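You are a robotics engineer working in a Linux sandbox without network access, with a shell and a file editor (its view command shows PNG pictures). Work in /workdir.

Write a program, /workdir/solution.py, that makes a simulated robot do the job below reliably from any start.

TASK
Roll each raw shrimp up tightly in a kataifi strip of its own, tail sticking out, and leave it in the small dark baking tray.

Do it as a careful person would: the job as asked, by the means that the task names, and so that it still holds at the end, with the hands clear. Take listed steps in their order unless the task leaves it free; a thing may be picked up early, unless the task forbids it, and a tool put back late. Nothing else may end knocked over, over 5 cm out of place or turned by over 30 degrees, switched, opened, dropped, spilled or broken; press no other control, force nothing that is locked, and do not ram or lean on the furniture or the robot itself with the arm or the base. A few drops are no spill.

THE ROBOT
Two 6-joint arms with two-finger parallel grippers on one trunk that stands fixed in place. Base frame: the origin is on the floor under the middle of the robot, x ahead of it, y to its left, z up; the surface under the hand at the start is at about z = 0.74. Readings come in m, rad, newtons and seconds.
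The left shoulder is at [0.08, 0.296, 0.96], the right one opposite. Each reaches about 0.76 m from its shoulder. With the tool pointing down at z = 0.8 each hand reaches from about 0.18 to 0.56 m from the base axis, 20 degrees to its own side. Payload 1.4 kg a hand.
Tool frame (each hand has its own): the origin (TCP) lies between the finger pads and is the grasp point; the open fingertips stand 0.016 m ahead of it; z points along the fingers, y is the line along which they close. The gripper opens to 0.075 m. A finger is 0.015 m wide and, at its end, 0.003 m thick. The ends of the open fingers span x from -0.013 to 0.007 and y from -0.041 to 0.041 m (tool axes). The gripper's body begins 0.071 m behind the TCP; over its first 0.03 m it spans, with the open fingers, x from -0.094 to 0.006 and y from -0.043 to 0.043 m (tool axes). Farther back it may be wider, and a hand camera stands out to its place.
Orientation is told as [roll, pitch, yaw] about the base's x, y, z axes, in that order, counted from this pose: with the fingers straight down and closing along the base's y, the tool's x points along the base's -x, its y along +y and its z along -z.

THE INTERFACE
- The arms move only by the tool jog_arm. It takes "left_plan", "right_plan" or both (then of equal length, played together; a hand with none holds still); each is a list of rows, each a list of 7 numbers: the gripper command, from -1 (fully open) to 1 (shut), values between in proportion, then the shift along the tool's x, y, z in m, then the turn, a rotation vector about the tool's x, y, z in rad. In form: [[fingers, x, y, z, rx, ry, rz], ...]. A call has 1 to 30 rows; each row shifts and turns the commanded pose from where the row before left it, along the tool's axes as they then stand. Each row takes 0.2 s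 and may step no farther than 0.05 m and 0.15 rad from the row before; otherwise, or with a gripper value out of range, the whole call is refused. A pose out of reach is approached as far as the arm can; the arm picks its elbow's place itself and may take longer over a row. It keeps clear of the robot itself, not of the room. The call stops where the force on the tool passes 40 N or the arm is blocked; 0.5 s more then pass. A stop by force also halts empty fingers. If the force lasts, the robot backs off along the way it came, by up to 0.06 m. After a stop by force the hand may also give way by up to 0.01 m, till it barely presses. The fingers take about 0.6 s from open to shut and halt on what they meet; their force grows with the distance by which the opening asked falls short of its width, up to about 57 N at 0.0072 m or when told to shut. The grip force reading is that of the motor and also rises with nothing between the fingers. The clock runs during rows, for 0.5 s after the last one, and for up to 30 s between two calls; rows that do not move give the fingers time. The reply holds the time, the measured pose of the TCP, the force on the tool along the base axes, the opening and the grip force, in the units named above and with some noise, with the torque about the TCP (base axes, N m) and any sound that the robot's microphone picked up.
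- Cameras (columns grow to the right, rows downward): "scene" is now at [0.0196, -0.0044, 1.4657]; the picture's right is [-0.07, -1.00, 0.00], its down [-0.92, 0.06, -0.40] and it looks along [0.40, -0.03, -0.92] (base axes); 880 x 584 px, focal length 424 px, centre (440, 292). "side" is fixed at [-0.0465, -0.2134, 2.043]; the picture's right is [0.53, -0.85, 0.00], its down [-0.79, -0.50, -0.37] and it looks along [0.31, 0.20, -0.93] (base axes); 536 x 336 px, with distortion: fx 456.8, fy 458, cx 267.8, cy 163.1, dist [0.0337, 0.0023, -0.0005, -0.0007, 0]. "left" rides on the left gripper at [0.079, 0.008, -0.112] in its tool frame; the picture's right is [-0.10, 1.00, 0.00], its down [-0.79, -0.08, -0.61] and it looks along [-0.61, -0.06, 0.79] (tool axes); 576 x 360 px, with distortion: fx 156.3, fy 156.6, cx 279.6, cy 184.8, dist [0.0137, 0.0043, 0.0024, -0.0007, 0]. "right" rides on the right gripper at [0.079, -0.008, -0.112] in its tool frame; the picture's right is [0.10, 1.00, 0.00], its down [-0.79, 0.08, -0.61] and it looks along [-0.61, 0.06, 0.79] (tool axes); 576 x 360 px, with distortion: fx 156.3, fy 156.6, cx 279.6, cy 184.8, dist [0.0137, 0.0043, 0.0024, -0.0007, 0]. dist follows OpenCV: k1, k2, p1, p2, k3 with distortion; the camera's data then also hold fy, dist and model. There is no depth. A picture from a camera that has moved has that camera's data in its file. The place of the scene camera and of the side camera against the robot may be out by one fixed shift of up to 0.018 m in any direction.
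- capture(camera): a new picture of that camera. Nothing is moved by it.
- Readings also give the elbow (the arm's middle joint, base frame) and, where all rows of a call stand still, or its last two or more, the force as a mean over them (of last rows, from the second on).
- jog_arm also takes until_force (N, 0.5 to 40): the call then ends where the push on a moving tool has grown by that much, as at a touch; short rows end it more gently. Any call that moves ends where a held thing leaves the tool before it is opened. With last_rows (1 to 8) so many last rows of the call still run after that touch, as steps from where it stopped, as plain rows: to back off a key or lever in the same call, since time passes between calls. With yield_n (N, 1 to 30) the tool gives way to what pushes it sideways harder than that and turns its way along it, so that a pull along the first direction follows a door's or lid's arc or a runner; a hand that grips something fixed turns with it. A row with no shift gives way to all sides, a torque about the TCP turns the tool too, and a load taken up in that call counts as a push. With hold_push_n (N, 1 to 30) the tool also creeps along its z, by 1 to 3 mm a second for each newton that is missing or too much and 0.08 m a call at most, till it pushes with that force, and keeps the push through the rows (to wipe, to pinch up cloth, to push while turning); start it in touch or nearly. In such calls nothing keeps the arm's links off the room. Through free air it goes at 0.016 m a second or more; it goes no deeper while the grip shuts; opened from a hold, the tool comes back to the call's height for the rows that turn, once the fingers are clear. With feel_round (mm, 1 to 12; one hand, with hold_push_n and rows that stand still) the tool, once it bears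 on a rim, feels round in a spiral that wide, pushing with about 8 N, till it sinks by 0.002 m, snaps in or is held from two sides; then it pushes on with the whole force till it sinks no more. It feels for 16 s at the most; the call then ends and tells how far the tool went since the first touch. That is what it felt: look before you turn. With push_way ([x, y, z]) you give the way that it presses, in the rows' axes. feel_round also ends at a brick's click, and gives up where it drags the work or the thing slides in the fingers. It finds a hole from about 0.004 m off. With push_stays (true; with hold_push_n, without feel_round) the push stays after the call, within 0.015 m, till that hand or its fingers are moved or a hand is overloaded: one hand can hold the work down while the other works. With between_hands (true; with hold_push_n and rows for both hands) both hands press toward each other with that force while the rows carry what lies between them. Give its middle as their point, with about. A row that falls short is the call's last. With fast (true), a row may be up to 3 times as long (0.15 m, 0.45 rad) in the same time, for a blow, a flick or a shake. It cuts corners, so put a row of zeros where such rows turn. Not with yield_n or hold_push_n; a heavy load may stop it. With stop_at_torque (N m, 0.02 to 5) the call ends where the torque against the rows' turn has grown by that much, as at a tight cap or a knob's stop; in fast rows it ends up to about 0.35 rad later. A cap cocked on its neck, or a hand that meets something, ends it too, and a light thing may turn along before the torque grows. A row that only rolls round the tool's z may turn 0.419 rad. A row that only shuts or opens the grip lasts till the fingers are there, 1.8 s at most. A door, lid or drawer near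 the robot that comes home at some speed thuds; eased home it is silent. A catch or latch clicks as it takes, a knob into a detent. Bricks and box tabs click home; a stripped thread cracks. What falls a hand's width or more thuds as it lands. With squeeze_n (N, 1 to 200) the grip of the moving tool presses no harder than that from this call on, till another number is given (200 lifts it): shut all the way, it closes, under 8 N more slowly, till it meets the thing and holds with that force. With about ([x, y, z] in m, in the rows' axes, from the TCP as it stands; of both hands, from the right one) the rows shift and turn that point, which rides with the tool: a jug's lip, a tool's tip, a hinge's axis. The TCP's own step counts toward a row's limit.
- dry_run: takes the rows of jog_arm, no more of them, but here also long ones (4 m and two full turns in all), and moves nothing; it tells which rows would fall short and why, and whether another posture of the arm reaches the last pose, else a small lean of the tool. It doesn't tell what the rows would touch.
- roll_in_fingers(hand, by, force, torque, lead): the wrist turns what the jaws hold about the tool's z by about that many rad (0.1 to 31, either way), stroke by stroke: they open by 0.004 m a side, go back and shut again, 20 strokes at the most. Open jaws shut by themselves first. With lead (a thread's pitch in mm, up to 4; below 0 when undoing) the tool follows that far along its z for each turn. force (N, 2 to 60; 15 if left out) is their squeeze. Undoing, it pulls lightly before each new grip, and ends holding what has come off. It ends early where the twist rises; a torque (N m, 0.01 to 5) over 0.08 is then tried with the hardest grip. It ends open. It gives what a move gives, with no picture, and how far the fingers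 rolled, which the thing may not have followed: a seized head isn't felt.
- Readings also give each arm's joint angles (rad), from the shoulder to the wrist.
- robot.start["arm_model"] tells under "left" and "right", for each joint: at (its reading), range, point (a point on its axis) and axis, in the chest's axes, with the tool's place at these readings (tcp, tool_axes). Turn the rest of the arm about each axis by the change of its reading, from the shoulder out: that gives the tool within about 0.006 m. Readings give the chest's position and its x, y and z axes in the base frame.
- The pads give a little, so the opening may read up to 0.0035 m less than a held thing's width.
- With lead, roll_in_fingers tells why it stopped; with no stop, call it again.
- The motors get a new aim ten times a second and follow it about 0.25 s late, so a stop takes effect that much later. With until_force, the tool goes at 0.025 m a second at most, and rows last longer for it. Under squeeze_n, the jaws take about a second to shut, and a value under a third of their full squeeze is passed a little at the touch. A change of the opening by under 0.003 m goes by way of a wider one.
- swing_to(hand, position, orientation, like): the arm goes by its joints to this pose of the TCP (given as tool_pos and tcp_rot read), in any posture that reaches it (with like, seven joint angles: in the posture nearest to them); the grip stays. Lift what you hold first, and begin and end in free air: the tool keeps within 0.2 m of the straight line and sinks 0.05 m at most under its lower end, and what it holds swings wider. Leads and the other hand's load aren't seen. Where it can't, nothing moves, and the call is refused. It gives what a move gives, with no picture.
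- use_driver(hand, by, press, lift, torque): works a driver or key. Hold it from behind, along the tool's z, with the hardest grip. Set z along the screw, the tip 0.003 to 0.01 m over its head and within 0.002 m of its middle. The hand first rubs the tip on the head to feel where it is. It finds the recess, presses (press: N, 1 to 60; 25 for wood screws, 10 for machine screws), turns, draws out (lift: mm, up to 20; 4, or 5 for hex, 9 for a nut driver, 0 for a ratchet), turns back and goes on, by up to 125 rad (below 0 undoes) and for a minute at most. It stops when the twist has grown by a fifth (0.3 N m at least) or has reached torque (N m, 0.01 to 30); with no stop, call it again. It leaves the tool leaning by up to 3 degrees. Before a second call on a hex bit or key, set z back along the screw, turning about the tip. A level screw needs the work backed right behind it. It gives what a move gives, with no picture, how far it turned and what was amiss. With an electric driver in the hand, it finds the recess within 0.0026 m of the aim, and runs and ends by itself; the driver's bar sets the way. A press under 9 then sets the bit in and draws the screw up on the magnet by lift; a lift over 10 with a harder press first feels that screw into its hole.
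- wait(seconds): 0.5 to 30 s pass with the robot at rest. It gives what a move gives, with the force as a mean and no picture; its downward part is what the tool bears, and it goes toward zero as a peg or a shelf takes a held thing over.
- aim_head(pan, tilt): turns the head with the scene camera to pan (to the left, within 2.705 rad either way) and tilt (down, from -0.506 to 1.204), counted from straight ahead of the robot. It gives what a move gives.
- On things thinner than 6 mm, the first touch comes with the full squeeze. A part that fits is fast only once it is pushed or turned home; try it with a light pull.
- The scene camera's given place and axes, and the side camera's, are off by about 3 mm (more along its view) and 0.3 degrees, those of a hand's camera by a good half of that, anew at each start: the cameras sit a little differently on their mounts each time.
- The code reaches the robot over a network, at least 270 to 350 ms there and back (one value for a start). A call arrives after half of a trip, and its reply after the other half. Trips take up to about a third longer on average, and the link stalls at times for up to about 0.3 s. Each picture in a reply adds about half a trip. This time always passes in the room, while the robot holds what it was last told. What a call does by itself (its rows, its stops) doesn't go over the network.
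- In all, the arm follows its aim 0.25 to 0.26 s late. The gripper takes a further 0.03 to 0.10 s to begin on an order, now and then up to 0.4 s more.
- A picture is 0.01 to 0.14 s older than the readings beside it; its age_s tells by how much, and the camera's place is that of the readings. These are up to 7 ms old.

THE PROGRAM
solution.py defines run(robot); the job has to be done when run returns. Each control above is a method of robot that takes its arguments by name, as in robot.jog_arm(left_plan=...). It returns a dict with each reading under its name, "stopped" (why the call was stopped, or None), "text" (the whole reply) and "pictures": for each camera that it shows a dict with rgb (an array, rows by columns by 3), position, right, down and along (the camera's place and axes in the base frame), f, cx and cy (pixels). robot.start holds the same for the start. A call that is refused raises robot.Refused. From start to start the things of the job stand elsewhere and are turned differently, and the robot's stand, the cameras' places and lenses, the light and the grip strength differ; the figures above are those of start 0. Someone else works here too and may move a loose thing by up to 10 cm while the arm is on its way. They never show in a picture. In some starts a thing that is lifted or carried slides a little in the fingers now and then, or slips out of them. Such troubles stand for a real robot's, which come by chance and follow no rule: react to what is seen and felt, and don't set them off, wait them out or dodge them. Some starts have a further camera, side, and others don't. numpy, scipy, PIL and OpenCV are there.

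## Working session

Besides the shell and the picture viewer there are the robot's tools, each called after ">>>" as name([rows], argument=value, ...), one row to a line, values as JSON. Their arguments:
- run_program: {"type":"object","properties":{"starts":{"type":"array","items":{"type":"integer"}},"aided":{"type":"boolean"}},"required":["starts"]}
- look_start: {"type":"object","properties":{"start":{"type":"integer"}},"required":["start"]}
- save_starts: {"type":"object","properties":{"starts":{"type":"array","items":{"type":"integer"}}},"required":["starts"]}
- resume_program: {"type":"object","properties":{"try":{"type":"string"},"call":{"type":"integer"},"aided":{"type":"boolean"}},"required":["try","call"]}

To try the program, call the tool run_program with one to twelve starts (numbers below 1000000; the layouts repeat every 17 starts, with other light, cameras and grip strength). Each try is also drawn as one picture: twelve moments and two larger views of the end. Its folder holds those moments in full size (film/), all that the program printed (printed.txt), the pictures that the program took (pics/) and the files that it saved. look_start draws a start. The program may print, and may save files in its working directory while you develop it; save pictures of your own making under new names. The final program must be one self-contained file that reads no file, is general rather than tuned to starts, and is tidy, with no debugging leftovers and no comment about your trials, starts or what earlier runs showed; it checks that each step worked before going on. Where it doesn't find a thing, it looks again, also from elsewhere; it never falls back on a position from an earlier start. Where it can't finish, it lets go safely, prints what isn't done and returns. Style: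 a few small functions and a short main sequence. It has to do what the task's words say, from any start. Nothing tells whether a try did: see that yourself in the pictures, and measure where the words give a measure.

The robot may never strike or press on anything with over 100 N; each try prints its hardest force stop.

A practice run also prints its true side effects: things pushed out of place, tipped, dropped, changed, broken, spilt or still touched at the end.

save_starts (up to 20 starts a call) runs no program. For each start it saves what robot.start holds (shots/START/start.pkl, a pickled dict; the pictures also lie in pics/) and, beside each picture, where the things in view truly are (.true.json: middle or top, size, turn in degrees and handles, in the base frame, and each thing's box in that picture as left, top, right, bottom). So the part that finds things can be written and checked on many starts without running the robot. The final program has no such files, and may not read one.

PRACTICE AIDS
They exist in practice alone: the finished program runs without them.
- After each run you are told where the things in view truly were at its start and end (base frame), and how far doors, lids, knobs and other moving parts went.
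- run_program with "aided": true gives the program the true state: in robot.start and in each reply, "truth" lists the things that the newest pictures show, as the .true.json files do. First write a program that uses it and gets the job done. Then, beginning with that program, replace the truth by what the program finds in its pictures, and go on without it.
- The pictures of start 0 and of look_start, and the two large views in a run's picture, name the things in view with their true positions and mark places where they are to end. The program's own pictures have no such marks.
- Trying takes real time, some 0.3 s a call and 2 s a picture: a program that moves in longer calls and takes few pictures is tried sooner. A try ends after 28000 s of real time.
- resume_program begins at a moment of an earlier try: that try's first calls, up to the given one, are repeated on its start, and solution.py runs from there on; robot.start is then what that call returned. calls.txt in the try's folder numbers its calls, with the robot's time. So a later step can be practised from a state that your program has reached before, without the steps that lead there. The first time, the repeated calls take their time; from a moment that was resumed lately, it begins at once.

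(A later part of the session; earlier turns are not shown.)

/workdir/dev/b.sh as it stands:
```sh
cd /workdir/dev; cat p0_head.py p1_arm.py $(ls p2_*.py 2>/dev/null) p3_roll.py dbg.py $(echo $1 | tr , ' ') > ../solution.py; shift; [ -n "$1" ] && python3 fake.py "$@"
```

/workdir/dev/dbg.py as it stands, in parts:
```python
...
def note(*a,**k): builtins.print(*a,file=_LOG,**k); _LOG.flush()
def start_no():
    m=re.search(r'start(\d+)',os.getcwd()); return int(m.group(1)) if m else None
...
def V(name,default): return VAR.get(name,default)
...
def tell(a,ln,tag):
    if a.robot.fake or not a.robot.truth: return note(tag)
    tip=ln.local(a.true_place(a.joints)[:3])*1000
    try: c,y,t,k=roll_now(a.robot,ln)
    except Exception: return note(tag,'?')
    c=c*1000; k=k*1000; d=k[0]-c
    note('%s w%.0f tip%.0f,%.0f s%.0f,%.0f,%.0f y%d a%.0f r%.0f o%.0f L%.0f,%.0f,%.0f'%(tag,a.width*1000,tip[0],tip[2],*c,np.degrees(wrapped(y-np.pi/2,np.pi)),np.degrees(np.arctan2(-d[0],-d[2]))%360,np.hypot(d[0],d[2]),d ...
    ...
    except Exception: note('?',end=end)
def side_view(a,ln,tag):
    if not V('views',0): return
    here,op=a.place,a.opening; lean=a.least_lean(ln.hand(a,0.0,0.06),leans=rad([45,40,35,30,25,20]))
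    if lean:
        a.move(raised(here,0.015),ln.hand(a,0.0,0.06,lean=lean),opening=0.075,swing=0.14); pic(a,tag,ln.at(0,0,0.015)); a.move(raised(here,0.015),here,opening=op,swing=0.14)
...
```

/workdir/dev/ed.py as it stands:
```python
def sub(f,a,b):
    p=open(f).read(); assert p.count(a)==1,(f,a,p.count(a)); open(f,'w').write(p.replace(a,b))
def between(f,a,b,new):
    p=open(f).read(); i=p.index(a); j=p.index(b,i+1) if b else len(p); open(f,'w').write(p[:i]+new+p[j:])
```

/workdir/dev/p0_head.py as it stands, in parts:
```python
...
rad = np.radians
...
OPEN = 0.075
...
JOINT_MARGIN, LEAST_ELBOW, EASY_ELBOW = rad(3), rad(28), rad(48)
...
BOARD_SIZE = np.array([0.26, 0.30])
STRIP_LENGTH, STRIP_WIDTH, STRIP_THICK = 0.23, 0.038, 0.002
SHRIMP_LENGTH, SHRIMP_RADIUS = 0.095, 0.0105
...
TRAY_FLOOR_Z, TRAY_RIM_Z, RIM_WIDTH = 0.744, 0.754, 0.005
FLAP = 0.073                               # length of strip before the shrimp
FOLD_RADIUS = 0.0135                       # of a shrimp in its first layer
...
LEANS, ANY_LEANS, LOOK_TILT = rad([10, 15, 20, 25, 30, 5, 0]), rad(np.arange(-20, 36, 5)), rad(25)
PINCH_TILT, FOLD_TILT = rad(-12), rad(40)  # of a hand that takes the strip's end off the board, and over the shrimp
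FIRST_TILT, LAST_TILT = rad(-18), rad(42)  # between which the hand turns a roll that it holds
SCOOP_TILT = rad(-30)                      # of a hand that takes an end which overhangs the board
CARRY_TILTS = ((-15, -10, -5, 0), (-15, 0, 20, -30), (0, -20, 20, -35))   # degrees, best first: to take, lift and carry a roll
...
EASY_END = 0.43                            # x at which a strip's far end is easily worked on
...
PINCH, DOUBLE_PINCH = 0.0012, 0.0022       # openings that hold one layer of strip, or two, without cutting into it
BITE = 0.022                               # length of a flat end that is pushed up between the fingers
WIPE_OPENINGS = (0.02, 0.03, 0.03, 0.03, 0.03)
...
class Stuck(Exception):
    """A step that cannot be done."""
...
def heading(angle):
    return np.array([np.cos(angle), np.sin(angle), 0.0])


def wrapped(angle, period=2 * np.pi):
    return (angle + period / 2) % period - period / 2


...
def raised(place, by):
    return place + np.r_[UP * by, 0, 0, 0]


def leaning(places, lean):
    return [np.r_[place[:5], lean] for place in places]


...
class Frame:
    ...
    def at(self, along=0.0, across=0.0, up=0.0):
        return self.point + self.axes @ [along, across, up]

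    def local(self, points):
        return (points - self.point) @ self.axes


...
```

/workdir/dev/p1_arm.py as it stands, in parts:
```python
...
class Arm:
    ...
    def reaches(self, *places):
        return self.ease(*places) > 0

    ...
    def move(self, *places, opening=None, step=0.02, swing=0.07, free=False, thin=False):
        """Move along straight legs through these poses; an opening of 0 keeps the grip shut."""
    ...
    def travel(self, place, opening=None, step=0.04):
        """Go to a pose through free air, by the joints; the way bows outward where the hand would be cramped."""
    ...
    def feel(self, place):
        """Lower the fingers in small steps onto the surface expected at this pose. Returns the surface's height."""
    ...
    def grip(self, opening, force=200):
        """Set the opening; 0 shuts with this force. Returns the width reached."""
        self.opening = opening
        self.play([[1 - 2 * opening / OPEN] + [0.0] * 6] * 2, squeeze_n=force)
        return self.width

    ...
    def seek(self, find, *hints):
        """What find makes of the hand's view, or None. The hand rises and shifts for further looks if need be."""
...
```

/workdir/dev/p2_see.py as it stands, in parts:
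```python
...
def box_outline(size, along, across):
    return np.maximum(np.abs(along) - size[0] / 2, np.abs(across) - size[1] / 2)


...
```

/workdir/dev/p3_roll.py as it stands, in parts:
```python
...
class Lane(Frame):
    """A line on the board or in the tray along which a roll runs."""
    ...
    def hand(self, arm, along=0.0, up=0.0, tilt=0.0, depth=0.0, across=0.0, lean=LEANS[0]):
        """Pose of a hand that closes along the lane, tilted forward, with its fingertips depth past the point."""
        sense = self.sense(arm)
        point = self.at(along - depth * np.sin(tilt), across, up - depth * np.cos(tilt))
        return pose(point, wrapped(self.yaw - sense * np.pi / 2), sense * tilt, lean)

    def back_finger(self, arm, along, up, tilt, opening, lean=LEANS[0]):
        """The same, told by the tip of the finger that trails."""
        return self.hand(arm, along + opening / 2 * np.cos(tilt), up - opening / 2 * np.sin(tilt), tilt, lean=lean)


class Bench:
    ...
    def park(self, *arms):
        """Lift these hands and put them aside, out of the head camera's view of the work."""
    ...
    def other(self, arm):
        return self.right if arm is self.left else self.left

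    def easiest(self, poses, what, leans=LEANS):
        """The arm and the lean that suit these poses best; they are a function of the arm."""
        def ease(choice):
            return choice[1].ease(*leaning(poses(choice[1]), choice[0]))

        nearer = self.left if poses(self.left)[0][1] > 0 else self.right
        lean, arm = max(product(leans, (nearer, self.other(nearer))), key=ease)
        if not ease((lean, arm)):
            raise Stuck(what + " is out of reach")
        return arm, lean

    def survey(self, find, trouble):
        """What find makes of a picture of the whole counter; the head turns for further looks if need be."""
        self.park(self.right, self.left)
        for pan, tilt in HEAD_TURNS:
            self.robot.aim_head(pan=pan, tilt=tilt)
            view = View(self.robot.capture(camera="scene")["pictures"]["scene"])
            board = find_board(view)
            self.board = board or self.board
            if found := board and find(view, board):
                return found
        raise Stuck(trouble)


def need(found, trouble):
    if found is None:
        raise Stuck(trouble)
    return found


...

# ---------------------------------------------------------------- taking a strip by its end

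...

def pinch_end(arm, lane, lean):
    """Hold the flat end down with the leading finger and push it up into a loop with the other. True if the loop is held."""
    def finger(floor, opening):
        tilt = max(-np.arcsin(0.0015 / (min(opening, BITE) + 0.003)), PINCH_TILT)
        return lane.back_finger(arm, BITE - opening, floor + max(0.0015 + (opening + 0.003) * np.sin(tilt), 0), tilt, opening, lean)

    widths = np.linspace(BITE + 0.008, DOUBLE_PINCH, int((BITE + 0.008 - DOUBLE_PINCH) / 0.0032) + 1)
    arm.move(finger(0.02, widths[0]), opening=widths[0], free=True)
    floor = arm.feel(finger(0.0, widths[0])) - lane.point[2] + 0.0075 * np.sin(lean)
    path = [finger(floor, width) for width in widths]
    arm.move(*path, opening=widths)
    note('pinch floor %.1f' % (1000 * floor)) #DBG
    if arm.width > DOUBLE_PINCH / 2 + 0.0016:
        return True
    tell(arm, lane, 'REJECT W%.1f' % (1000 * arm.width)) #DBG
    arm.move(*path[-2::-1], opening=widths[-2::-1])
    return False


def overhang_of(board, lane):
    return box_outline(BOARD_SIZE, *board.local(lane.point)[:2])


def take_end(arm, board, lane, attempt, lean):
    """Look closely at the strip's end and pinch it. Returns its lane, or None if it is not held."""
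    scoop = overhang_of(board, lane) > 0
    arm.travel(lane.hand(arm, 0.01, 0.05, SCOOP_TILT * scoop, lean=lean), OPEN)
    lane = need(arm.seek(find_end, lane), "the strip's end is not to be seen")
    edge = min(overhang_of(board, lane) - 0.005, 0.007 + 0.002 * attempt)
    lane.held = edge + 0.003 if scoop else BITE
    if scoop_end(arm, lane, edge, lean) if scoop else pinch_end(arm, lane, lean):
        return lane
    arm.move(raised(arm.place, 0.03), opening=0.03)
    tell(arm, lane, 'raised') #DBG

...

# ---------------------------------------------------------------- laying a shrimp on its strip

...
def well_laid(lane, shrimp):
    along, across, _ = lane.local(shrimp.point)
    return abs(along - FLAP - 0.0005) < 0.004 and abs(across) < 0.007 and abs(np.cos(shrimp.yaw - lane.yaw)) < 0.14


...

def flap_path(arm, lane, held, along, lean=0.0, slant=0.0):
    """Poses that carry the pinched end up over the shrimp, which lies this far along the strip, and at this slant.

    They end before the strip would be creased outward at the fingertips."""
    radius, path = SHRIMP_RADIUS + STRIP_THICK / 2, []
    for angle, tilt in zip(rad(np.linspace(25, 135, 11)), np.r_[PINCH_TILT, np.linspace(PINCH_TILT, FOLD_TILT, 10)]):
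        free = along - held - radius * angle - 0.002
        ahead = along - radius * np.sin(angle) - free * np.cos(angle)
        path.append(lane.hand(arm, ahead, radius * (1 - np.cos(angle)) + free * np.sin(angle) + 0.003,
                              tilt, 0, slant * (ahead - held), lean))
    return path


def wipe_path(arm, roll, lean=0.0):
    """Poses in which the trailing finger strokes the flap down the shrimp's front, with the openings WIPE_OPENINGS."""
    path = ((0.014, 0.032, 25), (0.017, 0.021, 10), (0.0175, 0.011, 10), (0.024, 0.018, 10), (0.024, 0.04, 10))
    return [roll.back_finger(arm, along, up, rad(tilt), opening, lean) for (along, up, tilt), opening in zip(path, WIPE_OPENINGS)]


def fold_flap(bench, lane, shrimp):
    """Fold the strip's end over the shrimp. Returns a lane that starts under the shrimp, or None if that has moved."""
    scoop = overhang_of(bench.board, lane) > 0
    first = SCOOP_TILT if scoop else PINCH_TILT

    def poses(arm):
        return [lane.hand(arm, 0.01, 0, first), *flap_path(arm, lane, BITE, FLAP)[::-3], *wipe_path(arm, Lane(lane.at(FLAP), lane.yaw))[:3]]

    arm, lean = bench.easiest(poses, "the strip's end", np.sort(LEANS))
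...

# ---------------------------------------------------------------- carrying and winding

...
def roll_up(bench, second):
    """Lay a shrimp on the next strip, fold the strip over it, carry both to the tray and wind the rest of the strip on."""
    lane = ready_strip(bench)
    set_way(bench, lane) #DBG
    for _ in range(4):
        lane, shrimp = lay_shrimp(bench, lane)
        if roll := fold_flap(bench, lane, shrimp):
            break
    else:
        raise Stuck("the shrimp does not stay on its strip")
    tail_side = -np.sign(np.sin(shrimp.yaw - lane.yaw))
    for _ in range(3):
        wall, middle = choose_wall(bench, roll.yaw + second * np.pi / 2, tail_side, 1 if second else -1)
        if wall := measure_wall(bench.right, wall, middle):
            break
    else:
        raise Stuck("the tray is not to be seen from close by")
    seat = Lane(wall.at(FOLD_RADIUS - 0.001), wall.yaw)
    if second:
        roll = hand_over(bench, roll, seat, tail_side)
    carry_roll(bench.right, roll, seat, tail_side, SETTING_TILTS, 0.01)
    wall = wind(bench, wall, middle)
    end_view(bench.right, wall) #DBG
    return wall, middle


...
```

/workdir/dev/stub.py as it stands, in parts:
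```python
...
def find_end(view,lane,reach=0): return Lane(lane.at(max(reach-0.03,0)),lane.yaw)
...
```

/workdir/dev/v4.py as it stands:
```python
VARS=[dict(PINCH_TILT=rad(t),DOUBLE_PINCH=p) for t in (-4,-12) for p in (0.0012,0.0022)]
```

View /workdir/v/a.png

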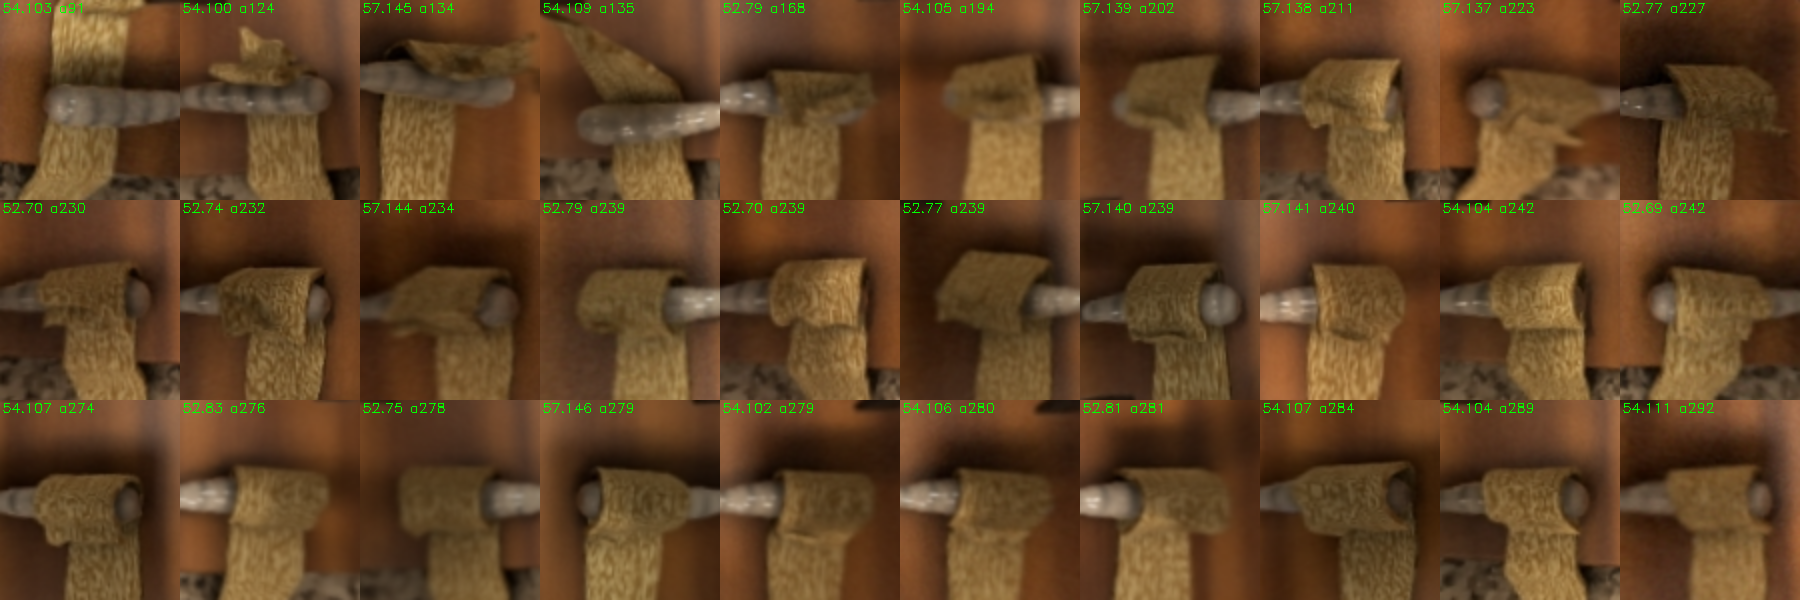

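```bash
cd /workdir/dev; python3 - <<'E'
from ed import *
sub('p0_head.py','''FLAP = 0.073   ''','''FLAP = 0.078   ''')
sub('p0_head.py','''PINCH_TILT, FOLD_TILT = rad(-12), rad(40)''','''PINCH_TILT, FOLD_TILT = rad(-8), rad(40) ''')
sub('p0_head.py','''SCOOP_TILT = rad(-30)                      # of a hand that takes an end which overhangs the board''','''SCOOP_TILTS = rad([-30, -24, -18])         # of a hand that takes an end which overhangs the board, best first''')
between('p3_roll.py','    def easiest(self','    def survey(','''    def easiest(self, poses, what, leans=LEANS, enough=EASY_ELBOW):
        """The arm and the first lean with which the elbow is bent enough in these poses, or else most; they are a function of the arm."""
        def ease(choice):
            return min(choice[1].ease(*leaning(poses(choice[1]), choice[0])), enough)

        nearer = self.left if poses(self.left)[0][1] > 0 else self.right
        lean, arm = max(product(leans, (nearer, self.other(nearer))), key=ease)
        if not ease((lean, arm)):
            raise Stuck(what + " is out of reach")
        return arm, lean

''')
between('p3_roll.py','# ---------------------------------------------------------------- taking a strip by its end','# ---------------------------------------------------------------- laying a shrimp','''def look_at_end(arm, lane, tilt, lean):
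    """The lane from the strip's end as it is seen from close by."""
    arm.travel(lane.hand(arm, 0.01, 0.05, tilt, lean=lean), OPEN)
    return need(arm.seek(find_end, lane), "the strip's end is not to be seen")


def scoop_end(arm, lane, edge, tilt, lean):
    """Pinch the end that overhangs the board from below, this far along it. True if it is held."""
    opening = 0.02 / np.sin(-tilt)
    finger = partial(lane.back_finger, arm, tilt=tilt, lean=lean)
    arm.move(finger(-0.007, 0.01, opening=opening), opening=opening, free=True)
    arm.move(*[finger(along, up, opening=opening) for along, up in ((-0.007, -0.008), (edge, -0.008), (edge, 0.005))], step=0.004)
    widths = np.linspace(opening, PINCH, int(opening / 0.005))
    arm.move(*[finger(edge, 0.009 - 0.004 * width / opening, opening=width) for width in widths], opening=widths)
    return arm.width > PINCH + 0.0003


def draw_near(bench, near, by, tilt):
    """Take the strip by its near end and draw it so far toward the robot. False if that end cannot be taken."""
    arm, lean = bench.easiest(lambda arm: [near.hand(arm, 0.003, 0, tilt)], "the strip's near end", np.sort(LEANS)[1:])
    for deepest in (0.007, 0.009, 0.011):
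        near = look_at_end(arm, near, tilt, lean)
        overhang = box_outline(BOARD_SIZE, *bench.board.local(near.point)[:2])
        if overhang < 0.007:
            break
        held = scoop_end(arm, near, min(overhang - 0.005, deepest), tilt, lean)
        goal = max((near.hand(arm, 0.025 - by, 0.06, last, lean=lean) for last in (tilt, rad(-18), 0)), key=arm.ease)
        note('draw', arm.name, 'by %.0f W%.1f' % (1000 * by, 1000 * arm.width), np.degrees([tilt, *goal[3:]]).round()) #DBG
        if held:
            arm.move(near.hand(arm, 0.01, 0.035, tilt, lean=lean), goal, step=0.01, thin=True)
        arm.grip(0.03)
        arm.move(raised(arm.place, 0.05), free=True)
        if held:
            return True
    return False


def ready_strip(bench):
    """The lane from the far end of the rightmost strip, which is first drawn near if that end lies too far off."""
    strip = bench.survey(find_strips, "no strip is to be seen")[0]
    yaw = wrapped(strip.yaw, np.pi)
    near, far = (Lane(strip.point - way * STRIP_LENGTH / 2 * heading(yaw), yaw + (way < 0) * np.pi) for way in (1, -1))
    by = min(far.point[0] - EASY_END, bench.board.local(far.point)[0] + BOARD_SIZE[0] / 2 - FLAP - 0.03)
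    tilts = [tilt for tilt, arm in product(SCOOP_TILTS, (bench.left, bench.right)) if arm.reaches(near.hand(arm, 0.003, 0, tilt, lean=rad(5)))]
    if by < 0.045 or not tilts or not draw_near(bench, near, by, tilts[0]):
        return far
    lane = bench.survey(lambda view, _: find_end(view, Lane(far.at(by / 2), far.yaw), by / 2 + 0.03), "the strip's end is not to be seen")
    note('drawn', (far.local(lane.point)[:2] * 1000).round()) #DBG
    return lane


''')
sub('p3_roll.py','''def look_at_end(''','''# ---------------------------------------------------------------- bringing a strip within easy reach

def look_at_end(''')
sub('p3_roll.py','''    return abs(along - FLAP - 0.0005) < 0.004 and''','''    return abs(along - FLAP) < 0.006 and''')
between('p3_roll.py','def flap_path(','def wipe_path','''def pinch_end(arm, lane, lean):
    """Hold the flat end down with the leading finger and push it up into a loop with the other. True if the loop is held."""
    def finger(up, opening):
        tilt = max(-np.arcsin(0.0015 / (min(opening, BITE) + 0.003)), PINCH_TILT)
        return lane.back_finger(arm, BITE - opening, up, tilt, opening, lean)

    widths = np.linspace(BITE + 0.008, DOUBLE_PINCH, 9)
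    arm.move(finger(0.02, widths[0]), opening=widths[0], free=True)
    floor = arm.feel(finger(0.0, widths[0])) - lane.point[2] + 0.0075 * np.sin(lean)
    path = [finger(floor, width) for width in widths]
    arm.move(*path, opening=widths, thin=True)
    note('pinch floor %.1f' % (1000 * floor)) #DBG
    if arm.width > DOUBLE_PINCH + 0.0005:
        return True
    tell(arm, lane, 'REJECT W%.1f' % (1000 * arm.width)) #DBG
    arm.move(*path[-2::-1], finger(0.03, widths[0]), opening=[*widths[-2::-1], widths[0]], thin=True)
    tell(arm, lane, 'raised') #DBG
    return False


def flap_path(arm, lane, along, lean=0.0, slant=0.0):
    """Poses that carry the pinched end up over the shrimp, which lies this far along the strip, and at this slant.

    They end before the strip would be creased outward at the fingertips."""
    radius, path = SHRIMP_RADIUS + STRIP_THICK / 2, []
    for angle, tilt in zip(rad(np.linspace(25, 135, 11)), np.r_[PINCH_TILT, np.linspace(PINCH_TILT, FOLD_TILT, 10)]):
        free = along - BITE - radius * angle - 0.002
        ahead = along - radius * np.sin(angle) - free * np.cos(angle)
        path.append(lane.hand(arm, ahead, radius * (1 - np.cos(angle)) + free * np.sin(angle) + 0.003,
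                              tilt, 0, slant * (ahead - BITE), lean))
    return path


''')
between('p3_roll.py','def fold_flap(','# ---------------------------------------------------------------- carrying and winding','''def smooth_back(arm, roll, lean):
    """Sweep a flap that has not stayed over the shrimp back down onto the board."""
    path = ((0.022, 0.05), (0.022, 0.03), (-0.012, 0.03), (-0.022, 0.02), (-0.026, 0.007), (-FLAP - 0.015, 0.006), (-FLAP - 0.015, 0.04))
    arm.move(*[roll.hand(arm, along, up, rad(10), lean=lean) for along, up in path], opening=[0.004] * len(path), step=0.008)


def fold_flap(bench, lane, shrimp):
    """Fold the strip's end over the shrimp. Returns a lane that starts under the shrimp, or None if it has to be laid anew."""
    along, slant = lane.local(shrimp.point)[0], wrapped(shrimp.yaw - lane.yaw - np.pi / 2, np.pi)

    def poses(arm):
        return [lane.hand(arm, BITE / 2, 0, PINCH_TILT), *flap_path(arm, lane, along)[::-3], *wipe_path(arm, Lane(lane.at(along), lane.yaw))[:3]]

    arm, lean = bench.easiest(poses, "the strip's end", np.sort(LEANS), rad(42))
    bench.park(bench.other(arm))
    for _ in range(4):
        lane = look_at_end(arm, lane, 0, lean)
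        seen = arm.seek(find_shrimp, shrimp, 30)
        note('again', seen and (shrimp.local(seen.point)[:2] * 1000).round(), seen and np.degrees(wrapped(seen.yaw - shrimp.yaw)).round()) #DBG
        if seen is None or np.linalg.norm(shrimp.local(seen.point)[:2]) > 0.02 or np.cos(seen.yaw - shrimp.yaw) < 0.97:
            return None
        if pinch_end(arm, lane, lean):
            break
    else:
        raise Stuck("the strip's end cannot be pinched up")
    tell(arm, lane, 'held %s %d %d over0 W%.1f' % (arm.name, round(np.degrees(PINCH_TILT)), round(np.degrees(lean)), 1000 * arm.width)) #DBG
    arm.move(*flap_path(arm, lane, along, lean, slant), step=0.008, swing=0.1, thin=True)
    tell(arm, lane, 'wrapped 40 W%.1f S%d' % (1000 * arm.width, round(np.degrees(slant)))) #DBG
    arm.grip(0.012)
    roll = Lane(lane.at(along), lane.yaw + slant)
    arm.move(*wipe_path(arm, roll, lean), opening=WIPE_OPENINGS, step=0.005, swing=0.1)
    arm.move(roll.hand(arm, 0, 0.06, lean=lean), opening=OPEN, swing=0.12, free=True)
    tell(arm, lane, 'folded') #DBG
    side_view(arm, roll, 'fold') #DBG
    seen = arm.seek(find_roll, roll, FOLD_RADIUS)
    if seen and roll.local(seen.point)[0] > -0.025:
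        return seen
    smooth_back(arm, roll, lean)
    tell(arm, lane, 'raised') #DBG


''')
sub('p3_roll.py','''raise Stuck("the shrimp does not stay on its strip")''','''raise Stuck("the strip does not stay folded over its shrimp")''')
sub('dbg.py','''def side_view(a,ln,tag):
    if not V('views',0): return''','''def side_view(a,ln,tag):
    if tag not in V('views',()): return''')
E
cat > xv.py <<'E'
_i=(start_no() or 0); _ru=roll_up
def roll_up(bench,second):
    v=VARS[(_i+second*(1+_i//4%3))%len(VARS)]; globals().update(v); note({k:round(float(x),4) for k,x in v.items()})
    return _ru(bench,second)
E
echo "VARS=[dict(PINCH_TILT=rad(t),FLAP=f) for t in (-6,-11) for f in (0.076,0.084)]; VAR['views']=('fold',)" > v4.py
sh b.sh v3.py,stub.py $(seq 0 16) 2>&1 | grep -v "^Not done" | sed 's/STUCK the strip has not wound round its shrimp//g; s/ w300//g; s/over0 W30|wrapped 40 W30 S0//g' | cut -c1-330; sh b.sh v3.py,v4.py,xv.py
```

```text
== 0 time 341 p L [-34  0 10] z75|held R -8 0 |c R [-15  0  0 42 10]||p L [-76  0 10] z83|held L -8 0 |c L [-15 -15 -20 -10 10]|c R [-15  0  0 42 10]  
== 1 time 389 draw R by 105 W30 [-30 91 30  5]|p L [-88  0 15] z77|held R -8 10 |c R [-15  0  0 42 10]||draw L by 106 W30 [-30 -89 -30  5]|p L [46 0 10] z85|held L -8 15 |c L [-10  0 -35 -10 10]|c R [ 0 0 0 42 15]  
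== 2 time 420 draw R by 106 W30 [-30 87 30  5]|p L [17 0 10] z81|p R [-3 0 10] 10 z48|held R -8 0 |c R [-15 -15  0 42 10]||draw R by 106 W30 [-30 88 30  5]|p L [44 20 15] z132|held R -8 5 |c L [ -5  0 -35 -10 20]|c R [-15  0 -20 42 10]  
== 3 time 344 p L [-41  0 -5] z75|held R -8 0 |c R [-15 -15  0 42 10]||p L [-84  0 10] z79|held L -8 0 |c L [-15 -15 -20 -10 10]|c R [-15  0  0 42 10]  
== 4 time 348 p L [-66  0 10] z79|held R -8 0 |c R [-15 -15  0 42 10]||p L [90 0 10] z86|held L -8 0 |c L [-15  0 -20 -10 10]|c R [-15  0  0 42 10]  
== 5 time 371 p L [-42  0 20] z77|held R -8 0 |c R [-15 -15  0 42 10]||draw L by 65 W30 [-30 -99 -30  5]|p L [73 0 10] z90|held L -8 0 |c L [-15  0 -35 -10 10]|c R [-15  0  0 42 10]  
== 6 time 403 draw R by 73 W30 [-30 92 30  5]|p L [86 0 15] z82|held R -8 0 |c R [-15 -15  0 42 10]||draw R by 68 W30 [-24 92 24  5]|p L [80 0 10] z83|held R -8 0 |c L [-15  0 -35 -10 10]|c R [-15 -15  0 42 10]  
== 7 time 397 draw R by 107 W30 [-30 86 30  5]|p L [-45  0 15] z76|held R -8 0 |c R [-15 -15  0 42 10]||draw R by 106 W30 [-30 86 30  5]|p L [22 0 10] z83|held R -8 5 |c L [-15  0 -35 -10 15]|c R [-15  0 -20 42 10]  
== 8 time 373 draw R by 57 W30 [-18 92 18  5]|p L [37 0 15] z77|held R -8 0 |c R [-15 -15  0 42 10]||p L [58 0 10] z83|held R -8 20 |c L [ -5  0 -35 -10 10]|c R [-15 -15  0 42 10]  
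== 9 time 404 draw R by 58 W30 [-18 91 18  5]|p L [89 0 15] z73|held R -8 0 |c R [-15 -15  0 42 10]||draw R by 57 W30 [-18 91 18  5]|p L [84 0 10] z88|held R -8 5 |c L [-15  0 -35 -10 10]|c R [-15 -15  0 42 10]  
== 10 time 351 p L [-62  0 15] z71|held R -8 0 |c R [-15 -15  0 42 10]||p L [73 0 10] z90|held L -8 0 |c L [-15 -15 -35 -10 10]|c R [-15 -15  0 42 10]  
== 11 time 391 draw R by 94 W30 [-30 100 30  5]|p L [-66  0 15] z75|held R -8 0 |c R [-15 -15  0 42 10]||draw R by 72 W30 [-30 101 30  5]|p L [19 0 10] z83|held L -8 5 |c L [-15 -15 -35 -10 10]|c R [-15 -15  0 42 10]  
== 12 time 390 draw L by 97 W30 [-30 -90 -30  5]|p L [84 0 10] z81|held L -8 0 |c R [-10  0  0 42 10]||draw L by 98 W30 [-30 -90 -30  5]|p L [56 0 10] z87|held L -8 0 |c L [-15 -15 -20 -10 10]|c R [ 0 0 0 42 10]  
== 13 time 330 p L [-42  0 10] z76|held L -8 5 |c R [ 0 0 0 42 10]||p L [-85  0 10] z84|held L -8 0 |c L [-15  0 -20 -10 10]|c R [-5 0 0 42 10]  
== 14 time 346 p L [-36  0 10] z78|held R -8 0 |c R [-15 -15  0 42 10]||p L [-67  0 10] z82|held L -8 0 |c L [-15 -15 -35 -10 10]|c R [-15 -15  0 42 10]  
== 15 time 399 draw R by 105 W30 [-30 92 30  5]|p L [48 0 10] z80|held R -8 0 |c R [-15 -15  0 42 10]||draw L by 106 W30 [-30 -88 -30  5]|p L [66 10 15] z99|held L -8 0 |c L [-15 -15 -35 -10 10]|c R [-15  0 -20 42 15]  
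== 16 time 344 p L [-79  0 10] z70|held R -8 0 |c R [-15 -15  0 42 10]||p L [-69  0 10] z83|held L -8 0 |c L [-15 -15 -35 -10 10]|c R [-15  0  0 42 10]  
```

```bash
cd /workdir/dev; python3 - <<'E'
from ed import *
sub('p0_head.py','''SCOOP_TILTS = rad([-30, -24, -18])         #''','''SCOOP_TILTS = rad([-30, -24, -18, -14])    #''')
sub('p3_roll.py','opening = 0.02 / np.sin(-tilt)','opening = min(0.02 / np.sin(-tilt), OPEN)')
E
sh b.sh v3.py,stub.py 8 2>&1 | grep -v "^Not done" | sed 's/STUCK the strip has not wound round its shrimp//g; s/ w300//g; s/over0 W30|wrapped 40 W30 S0//g' | cut -c1-330; sh b.sh v3.py,v4.py,xv.py
```

```text
== 8 time 399 draw R by 57 W30 [-18 92 18  5]|p L [37 0 15] z77|held R -8 0 |c R [-15 -15  0 42 10]||draw R by 53 W30 [-14 92 14  5]|p L [58 0 10] z83|held R -8 0 |c L [-15  0 -35 -10 10]|c R [-15 -15  0 42 10]  
```

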